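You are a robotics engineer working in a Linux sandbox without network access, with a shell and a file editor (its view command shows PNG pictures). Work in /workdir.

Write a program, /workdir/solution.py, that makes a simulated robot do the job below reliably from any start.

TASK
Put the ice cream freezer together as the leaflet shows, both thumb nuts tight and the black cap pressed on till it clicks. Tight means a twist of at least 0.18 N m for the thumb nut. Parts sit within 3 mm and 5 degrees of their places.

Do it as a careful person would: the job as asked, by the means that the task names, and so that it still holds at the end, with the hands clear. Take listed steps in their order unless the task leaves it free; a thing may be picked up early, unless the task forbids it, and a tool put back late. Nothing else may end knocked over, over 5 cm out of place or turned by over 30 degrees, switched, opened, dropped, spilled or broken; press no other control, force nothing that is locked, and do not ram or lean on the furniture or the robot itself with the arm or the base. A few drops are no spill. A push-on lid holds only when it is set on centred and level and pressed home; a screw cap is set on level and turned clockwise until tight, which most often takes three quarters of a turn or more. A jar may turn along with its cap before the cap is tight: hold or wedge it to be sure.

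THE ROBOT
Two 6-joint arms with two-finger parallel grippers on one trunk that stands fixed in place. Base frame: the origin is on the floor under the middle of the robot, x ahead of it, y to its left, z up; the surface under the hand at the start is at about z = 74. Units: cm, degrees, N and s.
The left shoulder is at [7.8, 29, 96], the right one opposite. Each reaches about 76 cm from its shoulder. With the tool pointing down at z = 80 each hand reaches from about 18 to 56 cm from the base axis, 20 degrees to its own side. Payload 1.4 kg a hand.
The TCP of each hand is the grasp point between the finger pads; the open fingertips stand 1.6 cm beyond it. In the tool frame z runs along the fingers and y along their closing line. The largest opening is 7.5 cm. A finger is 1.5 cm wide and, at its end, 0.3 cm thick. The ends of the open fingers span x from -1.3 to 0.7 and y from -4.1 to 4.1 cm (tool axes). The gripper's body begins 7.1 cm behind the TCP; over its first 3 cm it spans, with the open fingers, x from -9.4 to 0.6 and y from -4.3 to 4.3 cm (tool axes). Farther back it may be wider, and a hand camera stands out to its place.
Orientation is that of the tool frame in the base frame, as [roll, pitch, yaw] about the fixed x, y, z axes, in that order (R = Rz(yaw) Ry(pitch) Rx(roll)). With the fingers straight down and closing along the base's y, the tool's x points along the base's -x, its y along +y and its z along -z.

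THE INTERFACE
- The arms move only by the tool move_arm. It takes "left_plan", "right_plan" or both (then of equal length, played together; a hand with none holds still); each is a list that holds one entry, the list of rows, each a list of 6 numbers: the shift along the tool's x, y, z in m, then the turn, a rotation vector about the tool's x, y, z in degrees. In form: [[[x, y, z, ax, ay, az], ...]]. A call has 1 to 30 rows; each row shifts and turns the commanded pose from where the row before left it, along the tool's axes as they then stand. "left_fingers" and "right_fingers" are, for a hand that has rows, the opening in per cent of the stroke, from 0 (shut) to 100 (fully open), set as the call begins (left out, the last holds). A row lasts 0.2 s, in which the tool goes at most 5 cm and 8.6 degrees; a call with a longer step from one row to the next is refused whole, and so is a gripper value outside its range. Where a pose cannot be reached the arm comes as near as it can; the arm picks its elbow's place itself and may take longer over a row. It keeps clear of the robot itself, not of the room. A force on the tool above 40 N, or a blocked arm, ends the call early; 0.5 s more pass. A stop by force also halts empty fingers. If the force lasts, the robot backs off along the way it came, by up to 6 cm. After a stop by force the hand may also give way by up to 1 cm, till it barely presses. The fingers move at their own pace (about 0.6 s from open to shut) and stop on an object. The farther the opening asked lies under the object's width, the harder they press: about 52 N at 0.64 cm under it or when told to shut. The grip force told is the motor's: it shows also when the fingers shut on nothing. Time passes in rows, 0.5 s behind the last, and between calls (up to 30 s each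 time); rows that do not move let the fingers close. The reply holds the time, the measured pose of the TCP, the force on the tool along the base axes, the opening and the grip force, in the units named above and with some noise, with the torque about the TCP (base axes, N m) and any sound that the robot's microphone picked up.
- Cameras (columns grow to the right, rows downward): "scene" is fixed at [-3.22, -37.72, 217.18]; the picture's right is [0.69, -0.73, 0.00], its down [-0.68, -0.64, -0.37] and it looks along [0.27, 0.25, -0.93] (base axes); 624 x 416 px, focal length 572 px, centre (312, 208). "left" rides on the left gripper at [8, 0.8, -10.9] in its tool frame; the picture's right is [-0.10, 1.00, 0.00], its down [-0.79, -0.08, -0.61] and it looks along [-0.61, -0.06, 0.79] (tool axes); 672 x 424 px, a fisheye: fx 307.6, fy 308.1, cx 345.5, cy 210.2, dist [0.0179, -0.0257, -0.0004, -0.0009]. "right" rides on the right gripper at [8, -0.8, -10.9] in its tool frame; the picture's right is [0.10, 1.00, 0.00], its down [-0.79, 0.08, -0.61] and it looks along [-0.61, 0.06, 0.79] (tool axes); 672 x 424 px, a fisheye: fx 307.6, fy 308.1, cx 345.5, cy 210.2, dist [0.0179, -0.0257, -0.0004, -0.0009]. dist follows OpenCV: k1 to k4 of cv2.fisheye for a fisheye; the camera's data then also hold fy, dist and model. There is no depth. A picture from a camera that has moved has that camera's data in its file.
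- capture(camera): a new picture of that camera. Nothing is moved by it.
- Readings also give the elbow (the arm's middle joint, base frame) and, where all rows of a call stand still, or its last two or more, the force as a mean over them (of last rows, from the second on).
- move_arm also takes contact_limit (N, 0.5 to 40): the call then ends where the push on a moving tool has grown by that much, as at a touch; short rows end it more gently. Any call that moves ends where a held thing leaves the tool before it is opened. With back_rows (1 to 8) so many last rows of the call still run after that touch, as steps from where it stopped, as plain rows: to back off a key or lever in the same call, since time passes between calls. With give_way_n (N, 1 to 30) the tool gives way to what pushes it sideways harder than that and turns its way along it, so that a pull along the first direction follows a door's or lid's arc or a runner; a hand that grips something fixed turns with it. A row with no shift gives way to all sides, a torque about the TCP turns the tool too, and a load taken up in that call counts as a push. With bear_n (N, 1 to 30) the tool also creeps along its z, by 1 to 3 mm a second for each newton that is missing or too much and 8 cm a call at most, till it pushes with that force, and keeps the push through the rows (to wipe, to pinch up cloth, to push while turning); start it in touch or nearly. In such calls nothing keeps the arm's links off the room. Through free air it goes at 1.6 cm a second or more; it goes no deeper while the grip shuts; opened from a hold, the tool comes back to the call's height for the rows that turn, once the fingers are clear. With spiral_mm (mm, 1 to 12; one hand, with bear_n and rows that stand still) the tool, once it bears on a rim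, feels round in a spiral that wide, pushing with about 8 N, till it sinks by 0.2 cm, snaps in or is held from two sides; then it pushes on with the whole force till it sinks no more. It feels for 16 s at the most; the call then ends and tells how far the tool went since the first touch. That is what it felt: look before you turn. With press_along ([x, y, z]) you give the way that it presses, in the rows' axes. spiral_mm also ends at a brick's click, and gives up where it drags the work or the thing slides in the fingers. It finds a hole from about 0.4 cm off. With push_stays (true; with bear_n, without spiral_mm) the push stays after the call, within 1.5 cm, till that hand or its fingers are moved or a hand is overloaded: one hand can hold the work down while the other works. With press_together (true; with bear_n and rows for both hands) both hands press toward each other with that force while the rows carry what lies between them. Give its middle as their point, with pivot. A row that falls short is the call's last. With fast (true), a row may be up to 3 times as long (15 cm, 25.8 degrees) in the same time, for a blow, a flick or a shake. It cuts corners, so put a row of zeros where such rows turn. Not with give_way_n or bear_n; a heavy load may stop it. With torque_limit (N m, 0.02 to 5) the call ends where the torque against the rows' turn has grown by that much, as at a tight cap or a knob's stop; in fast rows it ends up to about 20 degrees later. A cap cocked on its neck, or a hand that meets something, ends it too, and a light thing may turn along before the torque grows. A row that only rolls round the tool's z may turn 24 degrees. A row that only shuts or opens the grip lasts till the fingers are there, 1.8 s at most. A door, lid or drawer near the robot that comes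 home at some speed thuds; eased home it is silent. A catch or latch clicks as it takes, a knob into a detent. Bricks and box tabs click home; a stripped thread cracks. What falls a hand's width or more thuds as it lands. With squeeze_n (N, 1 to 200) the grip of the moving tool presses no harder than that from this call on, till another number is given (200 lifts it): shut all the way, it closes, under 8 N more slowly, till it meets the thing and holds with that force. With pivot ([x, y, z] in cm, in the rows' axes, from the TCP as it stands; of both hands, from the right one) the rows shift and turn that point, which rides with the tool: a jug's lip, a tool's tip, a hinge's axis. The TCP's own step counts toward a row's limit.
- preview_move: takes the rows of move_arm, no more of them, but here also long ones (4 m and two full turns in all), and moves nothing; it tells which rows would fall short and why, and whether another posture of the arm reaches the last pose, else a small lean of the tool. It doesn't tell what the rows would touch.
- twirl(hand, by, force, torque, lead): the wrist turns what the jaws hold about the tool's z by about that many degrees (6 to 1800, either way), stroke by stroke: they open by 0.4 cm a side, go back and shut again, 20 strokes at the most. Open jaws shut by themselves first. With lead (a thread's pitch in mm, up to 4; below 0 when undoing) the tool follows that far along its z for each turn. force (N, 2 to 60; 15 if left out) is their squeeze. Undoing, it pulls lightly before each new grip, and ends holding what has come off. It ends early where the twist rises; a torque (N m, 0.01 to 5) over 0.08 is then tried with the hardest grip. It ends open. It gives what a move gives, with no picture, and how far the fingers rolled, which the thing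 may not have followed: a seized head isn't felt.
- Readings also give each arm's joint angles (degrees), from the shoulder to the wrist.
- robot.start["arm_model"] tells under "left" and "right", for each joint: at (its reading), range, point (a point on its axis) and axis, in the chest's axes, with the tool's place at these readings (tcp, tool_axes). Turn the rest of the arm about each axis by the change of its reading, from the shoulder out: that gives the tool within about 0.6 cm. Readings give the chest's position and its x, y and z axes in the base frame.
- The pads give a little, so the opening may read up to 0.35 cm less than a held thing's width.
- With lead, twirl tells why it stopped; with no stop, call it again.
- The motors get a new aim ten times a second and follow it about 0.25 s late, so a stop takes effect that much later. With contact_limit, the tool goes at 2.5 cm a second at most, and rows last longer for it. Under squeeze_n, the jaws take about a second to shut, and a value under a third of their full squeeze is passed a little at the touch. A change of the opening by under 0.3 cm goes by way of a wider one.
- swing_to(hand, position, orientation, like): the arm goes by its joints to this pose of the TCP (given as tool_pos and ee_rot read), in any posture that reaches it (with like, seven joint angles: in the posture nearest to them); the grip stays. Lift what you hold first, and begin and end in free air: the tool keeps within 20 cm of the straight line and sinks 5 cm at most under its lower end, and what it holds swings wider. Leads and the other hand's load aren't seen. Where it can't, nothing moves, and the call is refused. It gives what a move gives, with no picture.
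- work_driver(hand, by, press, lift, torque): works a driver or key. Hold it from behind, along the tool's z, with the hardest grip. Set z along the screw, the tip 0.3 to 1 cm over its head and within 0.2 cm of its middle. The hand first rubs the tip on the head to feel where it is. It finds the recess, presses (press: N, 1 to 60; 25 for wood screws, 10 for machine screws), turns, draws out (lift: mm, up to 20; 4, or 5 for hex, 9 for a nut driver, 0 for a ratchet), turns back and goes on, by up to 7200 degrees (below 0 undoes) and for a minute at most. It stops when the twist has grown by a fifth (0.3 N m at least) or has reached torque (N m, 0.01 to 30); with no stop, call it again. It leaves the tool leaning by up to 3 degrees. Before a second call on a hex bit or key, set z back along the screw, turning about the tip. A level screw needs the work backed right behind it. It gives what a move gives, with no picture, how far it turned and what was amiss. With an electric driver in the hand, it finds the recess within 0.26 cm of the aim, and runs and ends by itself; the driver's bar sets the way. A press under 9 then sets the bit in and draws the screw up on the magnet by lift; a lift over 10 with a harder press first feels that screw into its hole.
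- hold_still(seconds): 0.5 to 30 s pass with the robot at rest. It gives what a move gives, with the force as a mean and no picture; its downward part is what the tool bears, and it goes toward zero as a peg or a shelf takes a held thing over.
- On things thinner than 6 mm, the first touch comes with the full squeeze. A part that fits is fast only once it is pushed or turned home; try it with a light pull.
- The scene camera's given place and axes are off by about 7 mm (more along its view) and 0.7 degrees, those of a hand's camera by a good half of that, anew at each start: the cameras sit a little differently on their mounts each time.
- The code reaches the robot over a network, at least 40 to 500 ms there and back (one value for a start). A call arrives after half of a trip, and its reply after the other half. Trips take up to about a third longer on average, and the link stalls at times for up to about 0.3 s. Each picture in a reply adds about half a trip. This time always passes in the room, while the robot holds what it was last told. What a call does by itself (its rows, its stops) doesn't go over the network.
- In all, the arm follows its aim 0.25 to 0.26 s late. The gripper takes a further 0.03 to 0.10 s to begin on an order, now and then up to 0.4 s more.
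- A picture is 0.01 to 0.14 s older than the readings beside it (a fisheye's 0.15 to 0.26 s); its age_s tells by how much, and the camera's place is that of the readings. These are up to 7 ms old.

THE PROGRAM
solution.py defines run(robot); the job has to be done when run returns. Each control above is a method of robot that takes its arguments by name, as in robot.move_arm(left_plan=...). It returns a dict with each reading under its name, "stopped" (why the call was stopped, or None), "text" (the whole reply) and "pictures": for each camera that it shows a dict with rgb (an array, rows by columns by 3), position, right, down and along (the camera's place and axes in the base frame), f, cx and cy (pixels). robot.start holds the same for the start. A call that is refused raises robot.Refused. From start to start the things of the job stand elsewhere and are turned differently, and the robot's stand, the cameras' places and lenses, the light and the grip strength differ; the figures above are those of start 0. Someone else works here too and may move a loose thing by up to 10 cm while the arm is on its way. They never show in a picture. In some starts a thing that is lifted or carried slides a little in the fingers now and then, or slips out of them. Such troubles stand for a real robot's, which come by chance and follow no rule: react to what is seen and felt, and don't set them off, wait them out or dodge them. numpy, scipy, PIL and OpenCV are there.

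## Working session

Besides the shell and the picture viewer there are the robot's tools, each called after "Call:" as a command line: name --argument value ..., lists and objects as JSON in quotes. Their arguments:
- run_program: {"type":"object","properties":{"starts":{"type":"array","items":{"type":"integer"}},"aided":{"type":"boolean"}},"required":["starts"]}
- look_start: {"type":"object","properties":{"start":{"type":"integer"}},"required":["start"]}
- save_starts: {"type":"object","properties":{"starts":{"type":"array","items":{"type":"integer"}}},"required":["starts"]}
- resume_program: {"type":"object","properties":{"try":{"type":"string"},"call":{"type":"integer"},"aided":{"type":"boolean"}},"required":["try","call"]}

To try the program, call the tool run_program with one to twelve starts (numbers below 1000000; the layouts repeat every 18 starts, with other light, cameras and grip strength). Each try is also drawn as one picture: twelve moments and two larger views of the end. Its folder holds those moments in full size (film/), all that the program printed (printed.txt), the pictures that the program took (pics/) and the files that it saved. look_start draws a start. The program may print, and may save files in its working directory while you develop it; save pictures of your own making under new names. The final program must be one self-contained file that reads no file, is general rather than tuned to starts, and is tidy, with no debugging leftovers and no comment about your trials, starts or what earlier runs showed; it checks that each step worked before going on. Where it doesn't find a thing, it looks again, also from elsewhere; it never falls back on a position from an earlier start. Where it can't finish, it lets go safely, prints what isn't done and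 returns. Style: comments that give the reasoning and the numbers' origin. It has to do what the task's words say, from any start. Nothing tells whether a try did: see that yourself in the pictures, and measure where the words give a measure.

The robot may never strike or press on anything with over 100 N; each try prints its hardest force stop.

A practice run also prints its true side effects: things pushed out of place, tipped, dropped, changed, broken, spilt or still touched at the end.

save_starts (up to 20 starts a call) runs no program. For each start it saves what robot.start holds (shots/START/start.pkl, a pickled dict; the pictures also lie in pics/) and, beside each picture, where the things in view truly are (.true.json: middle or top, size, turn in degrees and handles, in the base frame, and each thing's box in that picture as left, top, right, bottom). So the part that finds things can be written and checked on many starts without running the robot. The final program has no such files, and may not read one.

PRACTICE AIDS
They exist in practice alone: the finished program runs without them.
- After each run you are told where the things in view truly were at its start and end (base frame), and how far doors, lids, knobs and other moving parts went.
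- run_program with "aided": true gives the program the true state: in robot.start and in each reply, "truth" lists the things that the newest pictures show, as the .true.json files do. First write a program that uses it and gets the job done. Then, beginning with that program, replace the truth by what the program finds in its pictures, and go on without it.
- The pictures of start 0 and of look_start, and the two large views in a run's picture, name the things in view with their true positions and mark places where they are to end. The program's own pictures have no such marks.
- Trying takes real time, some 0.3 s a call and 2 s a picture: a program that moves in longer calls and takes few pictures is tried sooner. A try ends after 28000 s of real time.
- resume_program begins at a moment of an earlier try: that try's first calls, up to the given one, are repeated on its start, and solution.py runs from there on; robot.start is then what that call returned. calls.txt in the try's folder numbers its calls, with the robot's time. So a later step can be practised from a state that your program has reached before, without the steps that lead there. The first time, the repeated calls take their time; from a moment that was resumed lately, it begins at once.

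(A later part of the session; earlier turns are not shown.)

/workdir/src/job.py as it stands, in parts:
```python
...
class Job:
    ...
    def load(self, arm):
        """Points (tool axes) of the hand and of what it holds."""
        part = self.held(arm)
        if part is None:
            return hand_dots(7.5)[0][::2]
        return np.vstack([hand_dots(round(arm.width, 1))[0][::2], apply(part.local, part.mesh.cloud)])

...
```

```bash
cd /workdir && cat src/devbase.py src/ecommon.py src/e4.py z.py dev.py mont.py
```

```text
import pickle,time,os,traceback,glob
np.set_printoptions(precision=2,suppress=True,linewidth=190)
class Recorder:
    def __init__(s,robot): s.r=robot;s.start=robot.start;s.Refused=robot.Refused;s.log=[('start',{},robot.start)];s.n=0
    def __getattr__(s,name):
        def f(**kw):
            s.n+=1
            try: r=getattr(s.r,name)(**kw)
            except s.Refused as e: s.log.append((name,kw,str(e)));print('REFUSED',name,e);raise
            s.log.append((name,kw,r));s.last=r
            if name!='capture':
                known=('stopped','text','time','pictures','truth','chest position','chest axes')
                extra={k:v for k,v in r.items() if k not in known and not k.startswith(('left_','right_')) and 'joints allow' not in k}
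                if extra or r.get('stopped'): print('   #',s.n,name,r.get('stopped'),extra)
            return r
        return f
    def save(s):
        out=[]
        for n,k,r in s.log:
            if isinstance(r,dict) and r.get('pictures'):
                r=dict(r,pictures={c:dict(p,rgb=cv2.imencode('.png',p['rgb'])[1]) for c,p in r['pictures'].items()})
            out.append((n,k,r))
        pickle.dump(out,open('log.pkl','wb'))
def run_dir(run,start='*'): return glob.glob(f'/workdir/runs/{int(run):03d}_start{start}')[0] if start!='*' else glob.glob(f'/workdir/runs/{int(run):03d}_*')[0]
def load_log(run,start='*'):
    L=pickle.load(open(run_dir(run,start)+'/log.pkl','rb'))
    for n,k,r in L:
        if isinstance(r,dict):
            for p in (r.get('pictures') or {}).values(): p['rgb']=cv2.imdecode(p['rgb'],1)
    return L
class Replay:
    class Refused(Exception): pass
    def __init__(s,run,start='*'): s.log=load_log(run,start);s.start=s.log[0][2];s.n=0
    def __getattr__(s,name):
        def f(**kw):
            s.n+=1
            if s.n>=len(s.log): raise SystemExit('end of log')
            n,k,r=s.log[s.n]
            if n!=name or k.get('camera')!=kw.get('camera'): raise SystemExit(f'replay differs at {s.n}: {n} {k.get("camera")} vs {name} {kw.get("camera")}')
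            if isinstance(r,str): raise s.Refused(r)
            s.last=r;return r
        return f
    def save(s): pass
TN={'pail':'freezer pail','canister':'cream canister','dasher':'dasher','lid':'canister lid','bridge':'bridge','crank':'crank','nut':'thumb nut','cap':'crank cap'}
def true_poses(things,name):
    out=[]
    for t in things:
        if t['name']==TN[name]:
            T=upright([*t['centre'][:2],t['foot_top_z'][0]],t['yaw'])
            out.append(T@pose([-2.9,0,0]) if name=='crank' else T)
    return out
def all_truth(start):
    import json
    T={}
    for c in ['scene','left','right']:
        for t in json.load(open(f'/workdir/shots/{start%18}/pics/000_{c}.true.json'))['things']: T[(t['name'],tuple(t['centre']))]=t
    return list(T.values())
def start_no(): return int(os.getcwd().split('start')[-1].split('_')[0])
def p6(T): return np.r_[T[:3,3],rotvec(T)]
def overlay(rig,view,things=None,k=2):
    im=cv2.resize(view.rgb[:,:,::-1],None,fx=k,fy=k,interpolation=cv2.INTER_CUBIC)
    for t in things or rig.parts:
        if not getattr(t,'seen',True): continue
        try: o=Outline(view,t.mesh,inv(view.arm.camera.pose())@t.pose(),rig.hiders(view,t))
        except Exception: continue
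        for p in o.pixels: cv2.circle(im,tuple(np.round(((p+.5)*k-.5)*4).astype(int)),3,(0,255,255),-1,cv2.LINE_AA,2)
    return im
def viewpose(A,tgt,dist,yaw,lean,roll=0,ray=-0.35):
    Rr=hand_down(yaw,lean,roll);a=np.array([ray,0,np.sqrt(1-ray*ray)])
    return pose(np.array(tgt)-Rr@a*dist-Rr@A.camera.local[:3,3],Rr)
def setup(robot,start,job_class=None,look=True):
    rig=Rig(robot);th=all_truth(start);P={};job=(job_class or DevJob)(rig)
    for name in ['pail','bridge','crank','lid','canister','dasher','nut','cap']:
        for i,T in enumerate(true_poses(th,name)):
            t=Part(rig.belief,name,T,doubt((.1,.1,.02),(.1,.1,.5)));rig.parts.append(t);P[name+('2' if i else '')]=t
    job.pail=P['pail'];job.fixtures.append((REST,shifted(P['bridge'].pose(),-Z*1.2)));job.P=P
    P['nut'].stud=10;P['nut2'].stud=-10
    for A in rig.arms if look else []:
        v=rig.view(A,robot.start['pictures'][A.side]);f=rig.calibrate(v)
        see(rig,A,rig.view(A,robot.start['pictures'][A.side]))
    return job,rig,P
def see(rig,A,v=None,only=None):
    v=v or rig.view(A);note(rig,v,{t:rig.sight(v,t) for t in only or rig.parts});return v
def note(rig,v,fits):
    print('  see',rig.robot.n,v.arm.side,', '.join(f'{t.name}{"" if f.good else "!!"} {f.count}:{f.support:.2f}/{f.surprise:.1f}{"J" if f.leapt else ""}' for t,f in fits.items() if f.count))
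    cv2.imwrite(f'o{rig.robot.n:03d}_{v.arm.side}.jpg',overlay(rig,v))
class DevJob(Job):
    def note(s,v,fits): note(s.rig,v,fits)
def show(A,t='',T=None):
    print(t,A.side,'#',A.rig.robot.n,'true',A.pose()[:3,3],'' if T is None else f'err {A.pose()[:3,3]-T[:3,3]} {rotvec(A.pose()@inv(T))}','F',A.force,A.torque,'w',A.width,A.grip)
def dump(job,tag):
    rig=job.rig;M=rig.belief.members
    keep=lambda m:{k:(('ref',M.index(v)) if any(v is x for x in M) else v) for k,v in vars(m).items() if k in('errors','play','q','aim','bias','way','mount','local','holder','point','stud','seen','home')}
    pickle.dump(dict(P=rig.belief.P,members=[keep(m) for m in M],n=rig.robot.n),open(f'state_{tag}.pkl','wb'));print('=== state',tag,'at call',rig.robot.n)
def restore(robot,run,tag):
    d=glob.glob(f'/workdir/runs/{run:03d}_*')[0];start=int(d.split('start')[-1].split('_')[0]);st=pickle.load(open(f'{d}/state_{tag}.pkl','rb'))
    now=robot.start;robot.start=pickle.load(open(f'/workdir/shots/{start%18}/start.pkl','rb'))
    job,rig,P=setup(robot,start,look=False);M=rig.belief.members
    for m,k in zip(M,st['members']):
        for a,v in k.items(): setattr(m,a,M[v[1]] if isinstance(v,tuple) and v[0]=='ref' else v)
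    rig.belief.P=st['P'];robot.n=st['n']
    for A in rig.arms: A.read(now)
    return job,rig,P
def run(robot):
    import sys
    rec=Recorder(robot);out=sys.stdout;sys.stdout=open('dbg.txt','w',buffering=1)
    try: main(rec,start_no())
    except Exception: traceback.print_exc(file=out);traceback.print_exc(file=sys.stdout)
    finally: rec.save();sys.stdout=out

def tr(robot,*names):
    t=robot.last.get('truth') or []
    if isinstance(t,dict): t=t.get('things',[])
    for x in t:
        if any(TN[n]==x['name'] for n in names): print('      truth',*[v for k,v in x.items() if k not in('size','box')])
def refind(job,part):
    job.rig.robot.capture(camera='scene');t=job.rig.robot.last.get('truth');t=t['things'] if isinstance(t,dict) else t
    c=true_poses(t,part.name);T=min(c,key=lambda T:gap(T,part.pose())[0]);print('REFIND',part.name,p6(T));part.put(None,T,doubt((.15,.15,.02),(.1,.1,1)))
def fetch(job,part,arms=None):
    for _ in range(3):
        try: return fetch1(job,part,arms)
        except Trouble as e: print('TROUBLE',e);refind(job,part)
def fetch1(job,part,arms=None):
    plans=[(job.plan(part,A,part.pose(),job.seats(part),lift_of(part.kind)),A) for A in arms or job.rig.arms]
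    (c,tool,pt),A=min(plans,key=lambda p:p[0][0])
    print('PICK',part.name,A.side,'cost',c,'lean',180-tilt_of(tool),'at',tool[:3,3])
    job.park(job.rig.other(A))
    job.pick(part,A,tool,pt);return A

def carry(job,p,arms=None,tag=None):
    for _ in range(3):
        A=fetch(job,p,arms);tr(job.rig.robot,p.name)
        try: home=job.lower(p);tr(job.rig.robot,p.name,'dasher');return A,home
        except Trouble as e: print('TROUBLE',e);refind(job,p)

def rel(job,A,p,t=''):
    T=inv(job.pail.pose())@p.pose();print(t,'#',job.rig.robot.n,'in pail',T[:3,3],'tilt',round(tilt_of(T),1),'yaw',round(yaw_of(T),1),'F',A.force,A.torque,'w',A.width,A.grip)
def main(robot,start):
    job,rig,P=setup(robot,start)
    for n in ['canister','dasher','lid','bridge']:
        p=P[n];A,home=carry(job,p);dump(job,n+'_held')
        job.sink(p,home);tr(robot,n)
        job.release(p);tr(robot,n)
        dump(job,n)
    p=P['nut'];A,home=carry(job,p);dump(job,'nut_held')
    job.sink(p,home,0.65);tr(robot,'nut');dump(job,'nut_on')
# z.py run start out k  call:x0,y0,x1,y1 ...   crops of raw pictures (gamma lifted)
from dev import *
exec(src('geom','devbase'))
L=load_log(sys.argv[1],sys.argv[2]);ims=[];k=float(sys.argv[4])
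for a in sys.argv[5:]:
    n,b=a.split(':');x0,y0,x1,y1=map(int,b.split(','));im=list(L[int(n)][2]['pictures'].values())[-1]['rgb'][y0:y1,x0:x1,::-1]
    ims.append((255*(cv2.resize(np.ascontiguousarray(im),None,fx=k,fy=k,interpolation=cv2.INTER_CUBIC)/255.)**.7).astype(np.uint8))
tile(ims,sys.argv[3],min(3,len(ims)),labels=sys.argv[5:])
import pickle,json,glob,os,sys,time
def src(*names):
    return '\n'.join(open(f'/workdir/src/{n}.py').read() for n in names)
def draw(view,items,k=3,box=None,color=(0,255,255),pad=25,im=None):
    import cv2,numpy as np
    if im is None: im=cv2.resize(view.rgb[:,:,::-1],None,fx=k,fy=k,interpolation=cv2.INTER_CUBIC)
    allp=[]
    for px in items:
        allp.append(px)
        for p in px: cv2.circle(im,tuple(np.round(((p+.5)*k-.5)*4).astype(int)),3,color,-1,cv2.LINE_AA,2)
    if box=='auto':
        P=np.vstack(allp)
        if len(P)==0: return im
        box=[*np.maximum(P.min(0)-pad,0),*(P.max(0)+pad)]
    if box is not None:
        b=(np.array(box)*k).astype(int); im=im[b[1]:b[3],b[0]:b[2]]
    return im
def tile(ims,out,cols,size=None,labels=None):
    import cv2,numpy as np
    if size: ims=[cv2.resize(i,None,fx=min(size[0]/i.shape[1],size[1]/i.shape[0]),fy=min(size[0]/i.shape[1],size[1]/i.shape[0]),interpolation=cv2.INTER_AREA) for i in ims]
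    H=max(i.shape[0] for i in ims);W=max(i.shape[1] for i in ims)
    ims=[np.pad(i,((0,H-i.shape[0]),(0,W-i.shape[1]),(0,0))) for i in ims]
    if labels:
        for i,l in zip(ims,labels): cv2.putText(i,str(l),(3,14),0,0.45,(0,0,0),3);cv2.putText(i,str(l),(3,14),0,0.45,(255,255,255),1)
    while len(ims)%cols: ims.append(np.zeros_like(ims[0]))
    cv2.imwrite(out,np.vstack([np.hstack(ims[i:i+cols]) for i in range(0,len(ims),cols)]))
def grid(view_rgb,box,k):
    import cv2,numpy as np
    x0,y0,x1,y1=box
    im=cv2.resize(np.ascontiguousarray(view_rgb[y0:y1,x0:x1,::-1]),None,fx=k,fy=k,interpolation=cv2.INTER_CUBIC)
    im=(255*(im/255.)**0.6).astype(np.uint8)
    for x in range((x0//20+1)*20,x1,20):
        for y in range((y0//20+1)*20,y1,20): cv2.drawMarker(im,(int((x-x0+.5)*k),int((y-y0+.5)*k)),(0,255,255),0,5,1)
        cv2.putText(im,str(x),(int((x-x0)*k)-12,12),0,0.4,(0,255,255),1)
    for y in range((y0//20+1)*20,y1,20): cv2.putText(im,str(y),(0,int((y-y0)*k)+6),0,0.4,(0,255,255),1)
    return im
import sys,cv2,numpy as np,os,glob
# mont.py out cols scale files...
out,cols,k=sys.argv[1],int(sys.argv[2]),float(sys.argv[3])
ims=[]
for f in sys.argv[4:]:
    im=cv2.imread(f); im=cv2.resize(im,None,fx=k,fy=k,interpolation=cv2.INTER_AREA if k<1 else cv2.INTER_CUBIC)
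    cv2.putText(im,os.path.basename(f)[:-4],(3,14),0,0.5,(0,255,255),1); ims.append(im)
H=max(i.shape[0] for i in ims);W=max(i.shape[1] for i in ims)
ims=[np.pad(i,((0,H-i.shape[0]),(0,W-i.shape[1]),(0,0))) for i in ims]
while len(ims)%cols: ims.append(np.zeros_like(ims[0]))
cv2.imwrite(out,np.vstack([np.hstack(ims[i:i+cols]) for i in range(0,len(ims),cols)]))
```

```bash
cd /workdir && python3 z.py 13 3 v/nut.png 3 116:200,100,480,330 118:200,100,480,330 124:200,100,480,330 127:200,100,480,330 135:200,100,480,330 && tail -50 runs/013_start3/dbg.txt | cut -c1-200; cat shots/3/pics/000_scene.true.json | python3 -c "
import json,sys
for t in json.load(sys.stdin)['things']: print(t)"
```

```text
   gate pail 15.9 off [ 0.2  -0.03  1.19] [-0.25  0.63 -0.06] F [ 2.2  1.8 -1.2]
  see 103 right pail 541:0.86/0.7, bridge 405:0.74/0.3
   gate pail 15.9 off [ 0.1   0.   -0.51] [-0.11  0.46 -0.08] F [ 6.8  4.1 -0.4]
  see 105 right pail 530:0.85/1.2, bridge 405:0.74/0.2
   gate pail 15.9 off [ 0.    0.07 -0.11] [-0.12  0.    0.11] F [7.7 4.  0. ]
      truth dasher [44.2, 1.1, 83.5] -93.0 0 [75.6, 91.4]
      truth bridge [43.9, 1.0, 90.8] -93.0 1 [90.3, 91.3]
=== state bridge_held at call 105
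   sunk 0 0.8502925064948421 F [7.9 4.2 1.2]
  see 107 right pail 588:0.83/0.9, bridge 404:0.73/0.3
   seen [-0.13  0.05 15.06] 0.3363028411143635
   sunk 1 0.8189419788882368 F [5.2 3.2 3. ]
  see 109 right pail 593:0.79/0.7, bridge 398:0.74/0.3
   seen [-0.23  0.08 15.05] 1.530953299847364
   sunk 2 0.8450080481654858 F [5.9 4.  3.7]
  see 111 right pail 597:0.81/0.5, bridge 398:0.74/0.3
   seen [-0.23  0.08 15.05] 1.4324607731301666
      truth bridge [44.0, 1.1, 89.7] -94.0 2 [88.9, 90.4]
  see 114 right pail 541:0.88/1.3, bridge 453:0.57/2.6
   released bridge [-0.21  0.25 15.05  0.35 -0.27 -0.03]
      truth bridge [44.0, 1.1, 88.8] -94.0 0 [88.3, 89.2]
=== state bridge at call 114
PICK nut right cost 2.978598777852527 lean 15.995655812531282 at [ 54.44 -28.79  75.97]
  see 116 right nut 92:0.97/2.1
  see 118 right nut 99:0.99/2.3
at grip right # 121 true [ 54.64 -28.83  76.11] err [ 0.14 -0.03  0.16] [-0.09 -0.33 -0.16] F [-1.7 -0.2  1.1] [ 0.    0.05 -0.03] w 4.77 0.1
shut right # 122 true [ 54.61 -28.81  75.98] err [ 0.11 -0.01  0.03] [-0.02 -0.25  0.07] F [ 1.4 -0.2  3.3] [ 0.05  0.   -0.05] w 2.59 53.5
  see 124 right nut 71:0.97/2.4
lifted right # 124 true [ 54.35 -28.84  77.85]  F [ 0.5 -0.2 -2.1] [ 0.03 -0.07  0.  ] w 2.59 52.9
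   in hand moved [-0.05  0.08 -0.18  0.72  0.01 -0.64]
      truth thumb nut [54.3, -28.8, 76.6] -109.0 1 [75.8, 77.4]
      truth thumb nut [30.9, -7.7, 74.7] 133.0 0 [74.0, 75.5]
  see 127 right pail 621:0.90/1.8, nut 71:0.89/0.8
   gate pail 15.9 off [0.46 0.15 1.2 ] [ 1.05 -0.57 -0.47] F [ 0.7 -1.4  0.4]
  see 129 right pail 615:0.90/1.2, nut 70:0.94/0.6
   gate pail 15.9 off [0.03 0.14 0.03] [ 0.59  0.07 -0.41] F [1.5 0.5 2. ]
  see 131 right pail 610:0.91/0.7, nut 70:0.96/0.3
   gate pail 15.9 off [-0.12 -0.02 -0.02] [ 0.01  0.24 -0.16] F [-1.3 -1.5  0.2]
  see 133 right pail 611:0.90/1.1, nut 70:0.96/0.4
   gate pail 15.9 off [-0.05 -0.01 -0.31] [-0.11  0.41 -0.03] F [-4.4 -3.2 -1.5]
      truth dasher [44.1, 1.1, 83.5] -93.0 0 [75.6, 91.4]
      truth thumb nut [43.2, -9.3, 91.0] -18.0 2 [90.2, 91.8]
      truth thumb nut [30.9, -7.7, 74.7] 133.0 0 [74.0, 75.5]
=== state nut_held at call 133
   sunk 0 0.539970277065887 F [3.2 1.2 4.8]
  see 135 right pail 609:0.90/0.9, nut 70:0.93/0.4
   seen [ 9.89  0.14 15.57] 1.226370357886821
      truth thumb nut [43.4, -9.2, 90.7] -18.0 1 [89.9, 91.5]
      truth thumb nut [30.9, -7.7, 74.7] 133.0 0 [74.0, 75.5]
=== state nut_on at call 135
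{'name': 'freezer pail', 'centre': [43.9, 1.1, 81.9], 'size': [22.6, 17.2, 15.9], 'yaw': -94.0, 'tilt': 0, 'foot_top_z': [74.0, 89.9], 'box': [262, 156, 392, 261]}
{'name': 'cream canister', 'centre': [56.1, 28.6, 79.6], 'size': [8.0, 8.0, 11.2], 'yaw': -137.0, 'tilt': 0, 'foot_top_z': [74.0, 85.2], 'box': [148, 140, 202, 202]}
{'name': 'dasher', 'centre': [23.8, 7.9, 81.9], 'size': [7.0, 7.0, 15.8], 'yaw': -62.0, 'tilt': 0, 'foot_top_z': [74.0, 89.8], 'box': [284, 304, 319, 347]}
{'name': 'canister lid', 'centre': [38.4, 35.2, 75.2], 'size': [8.5, 8.5, 2.4], 'yaw': -92.0, 'tilt': 0, 'foot_top_z': [74.0, 76.3], 'box': [127, 249, 173, 293]}
{'name': 'bridge', 'centre': [35.6, -30.2, 75.7], 'size': [22.6, 3.0, 0.9], 'yaw': -111.0, 'tilt': 0, 'foot_top_z': [75.2, 76.1], 'box': [432, 223, 551, 265]}
{'name': 'crank', 'centre': [24.2, -8.9, 76.5], 'size': [8.0, 2.2, 5.0], 'yaw': -97.0, 'tilt': 0, 'foot_top_z': [74.0, 79.0], 'box': [370, 308, 417, 324]}
{'name': 'thumb nut', 'centre': [54.6, -28.7, 74.7], 'size': [2.8, 2.8, 1.5], 'yaw': -109.0, 'tilt': 0, 'foot_top_z': [74.0, 75.5], 'box': [454, 151, 468, 166]}
{'name': 'thumb nut', 'centre': [30.9, -7.7, 74.7], 'size': [2.8, 2.8, 1.5], 'yaw': 133.0, 'tilt': 0, 'foot_top_z': [74.0, 75.5], 'box': [372, 274, 388, 290]}
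{'name': 'crank cap', 'centre': [23.5, -24.9, 74.9], 'size': [1.9, 1.9, 1.8], 'yaw': -177.0, 'tilt': 0, 'foot_top_z': [74.0, 75.8], 'box': [471, 304, 483, 316]}
{'name': 'bridge rest', 'centre': [35.6, -30.2, 74.6], 'size': [14.0, 5.0, 1.2], 'yaw': -111.0, 'tilt': 0, 'foot_top_z': [74.0, 75.2], 'box': [451, 225, 528, 266]}
```

View /workdir/v/nut.png

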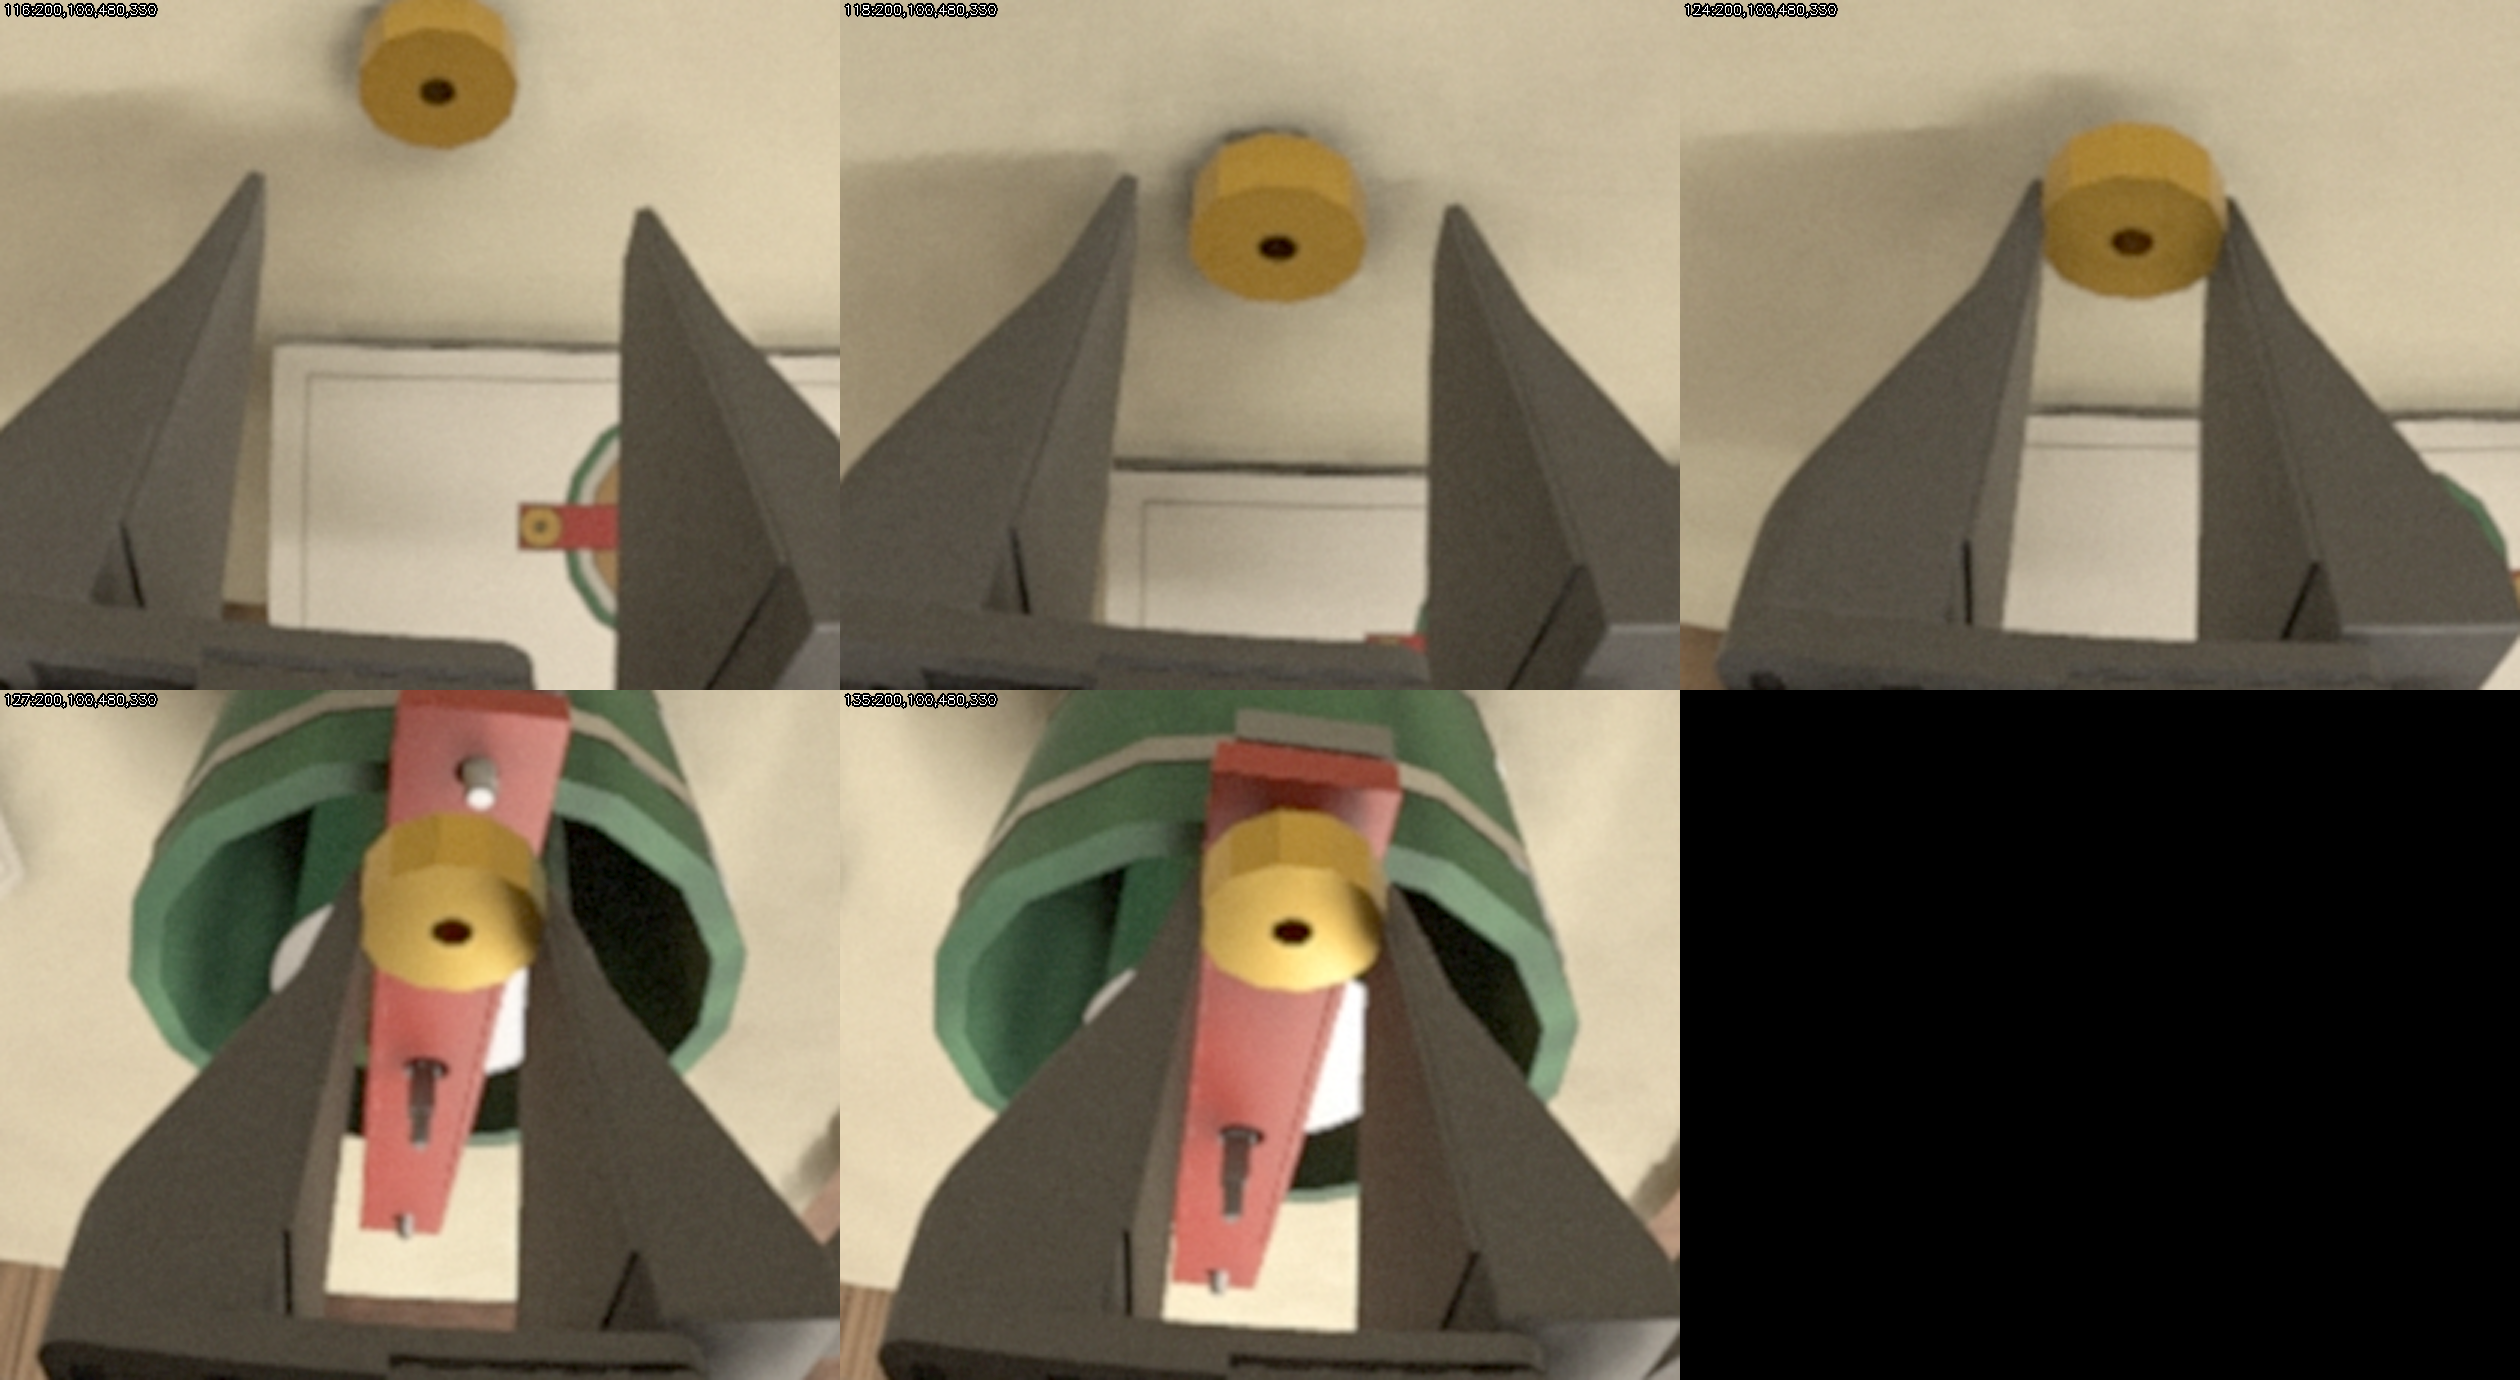

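```bash
cd /workdir && python3 z.py 13 0 v/nut.png 4 106:250,60,450,230 108:250,90,450,260 114:250,90,450,260 120:200,40,480,260 123:250,90,450,260; grep -n "see\|REFIND" runs/013_start0/dbg.txt | tail -12 | cut -c1-160; cat src/ba.py src/shapes1.py t7.py; cat src/e5.py
```

```text
127:   seen [ 0.12  0.01 14.16] 0.17312660193870247
129:  see 104 left pail 474:0.87/1.0, bridge 271:0.72/0.2
134:  see 106 left nut 87:0.93/2.2J
135:  see 108 left nut 98:0.94/0.7
138:  see 114 left nut 68:0.94/0.6
145:REFIND nut [ 55.2 -13.8  74.    0.    0.  122. ]
148:  see 120 right pail 227:0.87/1.4, nut!! 92:0.74/6.8J
150:REFIND nut [ 55.2 -13.8  74.    0.    0.  122. ]
152:  see 123 right pail 241:0.87/2.2, nut!! 90:0.68/6.9J
154:REFIND nut [ 55.2 -13.8  74.    0.    0.  122. ]
156:  see 126 right pail 242:0.88/1.1, nut!! 92:0.45/1.8
158:REFIND nut [ 55.2 -13.8  74.    0.    0.  122. ]
def dpose(x): return pose(x[:3],rot(x[3:]))
def bundle(items,build,shape,sig,poses,psig,reaches,strong=False,verbose=True):
    """items: dicts view, key (pose key), fn(x6)->T_cam_obj, arg for build, others. shape: dict; sig: dict of free names"""
    names=list(sig);s0=np.array([shape[n] for n in names],float);s=s0.copy();keys=list(poses);ns=len(names)
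    x=np.concatenate([s]+[poses[k] for k in keys]);x0=np.concatenate([s0]+[np.zeros(6) for k in keys])
    W0=np.concatenate([[1/sig[n]**2 for n in names]]+[1/np.array(psig)**2]*len(keys))
    for reach in reaches:
        cache={}
        def meshes(arg):
            if arg not in cache:
                sh=dict(shape,**dict(zip(names,x[:ns])));m=build(sh,arg)
                cache[arg]=(m,[(build(dict(sh,**{n:sh[n]+1e-3}),arg).points-m.points)/1e-3 for n in names])
            return cache[arg]
        data=[]
        for it in items:
            m,dP=meshes(it.get('arg'));o=ns+6*keys.index(it['key']);xp=x[o:o+6];T=it['fn'](xp);v=it['view']
            ol=Outline(v,m,T,it.get('others',()),2.5);off,w=ol.match(v,reach)
            if strong: w=w*ol.strong
            it['ol']=ol;it['off']=off;it['w']=w;it['T']=T
            if not len(w): continue
            u,vv=m.ends[ol.edge].T
            J=np.zeros((len(w),len(x)))
            for i,d in enumerate(dP):
                dp=d[u]*ol.share+d[vv]*(1-ol.share)
                J[:,i]=np.sum((v.project(apply(T,ol.points+dp*1e-3))-ol.pixels)*ol.normals,1)/1e-3
            for i in range(6):
                J[:,o+i]=np.sum((v.project(apply(it['fn'](xp+np.eye(6)[i]*1e-3),ol.points))-ol.pixels)*ol.normals,1)/1e-3
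            data.append((J,off,w))
        J,off,w=[np.concatenate(a) for a in zip(*data)]
        dx=np.zeros(len(x))
        for k in range(6):
            r=off-J@dx;c=max(0.5,reach/4);ww=w/(1+(r/c)**2)/max(1,c)**2
            H=J.T@(J*ww[:,None])+np.diag(W0);dx=np.linalg.solve(H,J.T@(ww*off)-W0*(x-x0))
        x=x+dx
    if verbose: print('median |r|',np.median(np.abs(r[w>0.5])),'n',len(r));sd=np.sqrt(np.diag(np.linalg.inv(H)));print(', '.join(f'{n}={x[i]:.3f}({sd[i]:.3f})' for i,n in enumerate(names)))
    shape.update(zip(names,x[:ns]))
    for i,k in enumerate(keys): poses[k]=x[ns+6*i:ns+6*i+6]
def nominal_mount(h):
    s=1 if h=='left' else -1
    return pose([8,0.79*s,-10.94],Rotation.from_matrix([[-0.0976*s,-0.7867,-0.6096],[0.9952,-0.0773*s,-0.0596*s],[0,-0.6124,0.7905]]).as_matrix())
def mark(r,z,paint,sides=16,phase=0,at=(0,0,0)):
    return lathe([(r+0.03,z+0.003,paint),(r,z+0.003,'hole'),(0,z+0.003,'hole')],sides,phase,at)
def canister(s,arg=None): return Mesh(lathe([(0,0,'tin'),(s['r'],0,'tin'),(s['r'],s['h'],'tin'),(s['ri'],s['h'],'tin'),(s['ri'],s['f'],'tin'),(0,s['f'],'tin')],40))
def lid(s,arg=None): return Mesh(lathe([(0,0,'tin'),(s['rp'],0,'tin'),(s['rp'],s['z0'],'tin'),(s['r'],s['z0'],'tin'),(s['r'],s['z1'],'tin'),(s['rk'],s['z2'],'tin'),(s['rk'],s['h'],'tin'),(s['rh'],s['h'],'hole'),(0,s['h'],'hole')],40))
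def dasher(s,arg=None):
    ps=[lathe([(0,0.1,'steel'),(s['r'],0.1,'steel'),(s['r'],s['z1'],'steel'),(0,s['z1'],'steel')],16),block((-s['q'],s['q']),(-s['q'],s['q']),(s['z1'],s['z2']),'steel'),
        lathe([(s['p'],s['z2'],'steel'),(s['p'],s['h']-.12,'steel'),(s['p']-.1,s['h'],'steel'),(0,s['h'],'steel')],12)]
    for a in range(0,360,90):
        T=upright((0,0,0),a)
        ps+=[placed(p,T) for p in [block((s['bi'],s['bo']),(-s['bt'],s['bt']),(s['b0'],s['b1']),'wood'),block((0.3,s['fo']),(-s['fw'],s['fw']),(0,s['fh']),'steel'),
            block((0.3,s['bi']),(-s['cw'],s['cw']),(s['c1']-s['ch'],s['c1']+s['ch']),'steel'),block((0.3,s['bi']),(-s['cw'],s['cw']),(s['c2']-s['ch'],s['c2']+s['ch']),'steel')]]
    return Mesh(*ps)
def bridge(s,arg=None): return Mesh(block((-s['l'],s['l']),(-s['w'],s['w']),(0,s['h']),'red'),mark(s['rc'],s['h'],'red'),*[mark(s['re'],s['h'],'red',at=(g*s['x'],0,0)) for g in (-1,1)])
def crank(s,arg=None):
    k=[(s['k0'],s['a1'],'wood'),(s['k1'],s['kz1'],'wood'),(s['k2'],s['kz2'],'wood'),(s['k3'],s['kz3'],'wood'),(s['k4'],s['h'],'wood'),(0,s['h'],'wood')]
    return Mesh(block((-s['u'],s['u']),(-s['u'],s['u']),(0,s['uh']),'red'),mark(s['q']*2**.5,s['uh'],'red',4,45),block((s['u'],s['l']),(-s['w'],s['w']),(s['a0'],s['a1']),'red'),lathe(k,20,at=(s['kx'],0,0)))
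def nut(s,arg=None): return Mesh(lathe([(0,0,'brass'),(s['r'],0,'brass'),(s['r'],s['h'],'brass'),(s['rh'],s['h'],'hole'),(0,s['h'],'hole')],32))
def cap(s,arg=None): return Mesh(lathe([(0,0,'black'),(s['r'],0,'black'),(s['r'],s['z1'],'black'),(s['r2'],s['z2'],'black'),(s['r3'],s['z3'],'black'),(0,s['h'],'black')],24))
SH=dict(
 canister=(canister,dict(r=4,h=11.2,ri=3.75,f=0.3),'cream canister',dict(ri=.2,f=.2)),
 lid=(lid,dict(rp=3.65,z0=.6,r=4.25,z1=.85,z2=.85,rk=1.4,h=2.35,rh=.5),'canister lid',dict(z0=.2,z1=.2,z2=.2,rk=.2,rh=.1)),
 dasher=(dasher,dict(r=.42,z1=13.6,q=.3,z2=14.8,p=.22,h=15.8,bi=2.7,bo=3.5,bt=.28,b0=.3,b1=9.5,fo=3.4,fw=.3,fh=.3,cw=.18,ch=.18,c1=5,c2=9),'dasher',dict(r=.1,z1=.4,q=.1,z2=.4,p=.1,bi=.2,bt=.1,b0=.3,b1=.5,fo=.2,fw=.1,fh=.2,cw=.1,ch=.1,c1=.6,c2=.5)),
 bridge=(bridge,dict(l=11.3,w=1.5,h=.9,rc=.55,re=.35,x=10),'bridge',dict(rc=.1,re=.1,x=.1,w=.05,h=.05)),
 crank=(crank,dict(u=1.1,uh=1.2,q=.35,l=6.7,w=.6,a0=0,a1=.8,kx=6,k0=.5,k1=.7,kz1=2,k2=.9,kz2=3.4,k3=.8,kz3=4.6,k4=.5,h=5),'crank',dict(uh=.3,q=.1,l=.3,w=.1,a0=.2,a1=.3,kx=.2,k0=.1,k1=.1,k2=.1,kz2=.4,k3=.1,k4=.15)),
 nut=(nut,dict(r=1.38,h=1.5,rh=.3),'thumb nut',dict(rh=.1,h=.05)),
 cap=(cap,dict(r=.95,z1=1.2,r2=.8,z2=1.55,r3=.45,z3=1.74,h=1.8),'crank cap',dict(z1=.3,r2=.1,r3=.15)))
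def part_pose(name,t):
    T=tpose(t)
    return T@pose([-2.9,0,0]) if name=='crank' else T
from dev import *
exec(src('geom','vis0','exp_base','ba','shapes0','shapes1'))
V=[]
for run in ['004_start2']:
    for h in ['left','right']:
        W=hand_views(run,h);M=mount_from([v for v in W if v.w>1][::3])
        for v in W: mask_hand(v,inv(M),v.w);v.M=M;v.run=run
        V+=W
for name in sys.argv[1:]:
    build,shape,tn,sig=SH[name];mesh=build(shape);items=[];poses={}
    for v in V:
        for t in v.truth.get(tn,[]):
            T=inv(v.tool@v.M)@part_pose(name,t);c=apply(T,mesh.points.mean(0))
            if np.linalg.norm(c)>(30 if name in('canister','dasher','bridge') else 24) or not v.usable(v.project(c)): continue
            T,sc=coarse(v,mesh,T,45);T,sc=coarse(v,mesh,T,6,2)
            if len(Outline(v,mesh,T).pixels)<25: continue
            o=mesh.points.mean(0);T0=T@pose(o)
            it=dict(view=v,key=len(items),fn=lambda x,T0=T0,o=o:T0@dpose(x)@pose(-o),lab=v.run[:3]+v.h+str(v.i))
            p={it['key']:np.zeros(6)};bundle([it],build,shape,{},p,[1]*3+[2.5]*3,(8,6,4,3,2),verbose=False)
            sup=np.mean(it['w']*(abs(it['off'])<1.5));print(name,it['lab'],round(sup,2),round(np.linalg.norm(c),1))
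            if sup>0.45: items.append(it);poses.update(p)
    bundle(items,build,shape,sig,poses,[1]*3+[2.5]*3,(5,4,4,3,3,2,2,2))
    tile([draw(it['view'],[it['ol'].pixels],5,'auto',pad=10) for it in items[-10:]],f'v/{name}.png',5,(400,400),[it['lab'] for it in items[-10:]])
def main(robot,start):
    job,rig,P=setup(robot,start);rng=np.random.default_rng(start)
    for A in rig.arms:
        job.park(rig.other(A));n=0
        sg=1 if A.side=='left' else -1
        while n<26:
            p=np.array([rng.uniform(25,62),sg*rng.uniform(-15,55),rng.uniform(92,104)])
            T=pose(p,rot(heading(rng.uniform(0,360))*rng.uniform(0,20))@hand_down(outward(A,p)+rng.uniform(-90,90),rng.uniform(-10,40)))
            if A.slack(T)<8 or apply(T,hand_dots(7.5)[0])[:,2].min()<92.5 or hand_room(T,7.5,[])<1 or apply(T,hand_dots(7.5)[0])[:,0].max()>66: continue
            C=inv(T@A.camera.local);v=View(robot.start['pictures'][A.side]);v=rig.view(A,robot.start['pictures'][A.side])
            vis=[q.name for q in rig.parts if v.usable(v.project(apply(C@q.pose(),q.mesh.middle)[None]))[0] and apply(C@q.pose(),q.mesh.middle)[2]>8]
            if len(vis)<4 or 'pail' not in vis: continue
            try: job.travel(A,T)
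            except Trouble: continue
            n+=1
            rig.belief.loosen(A.slot,np.r_[np.ones(6)*.7,np.zeros(18)])
            see(rig,A)
```

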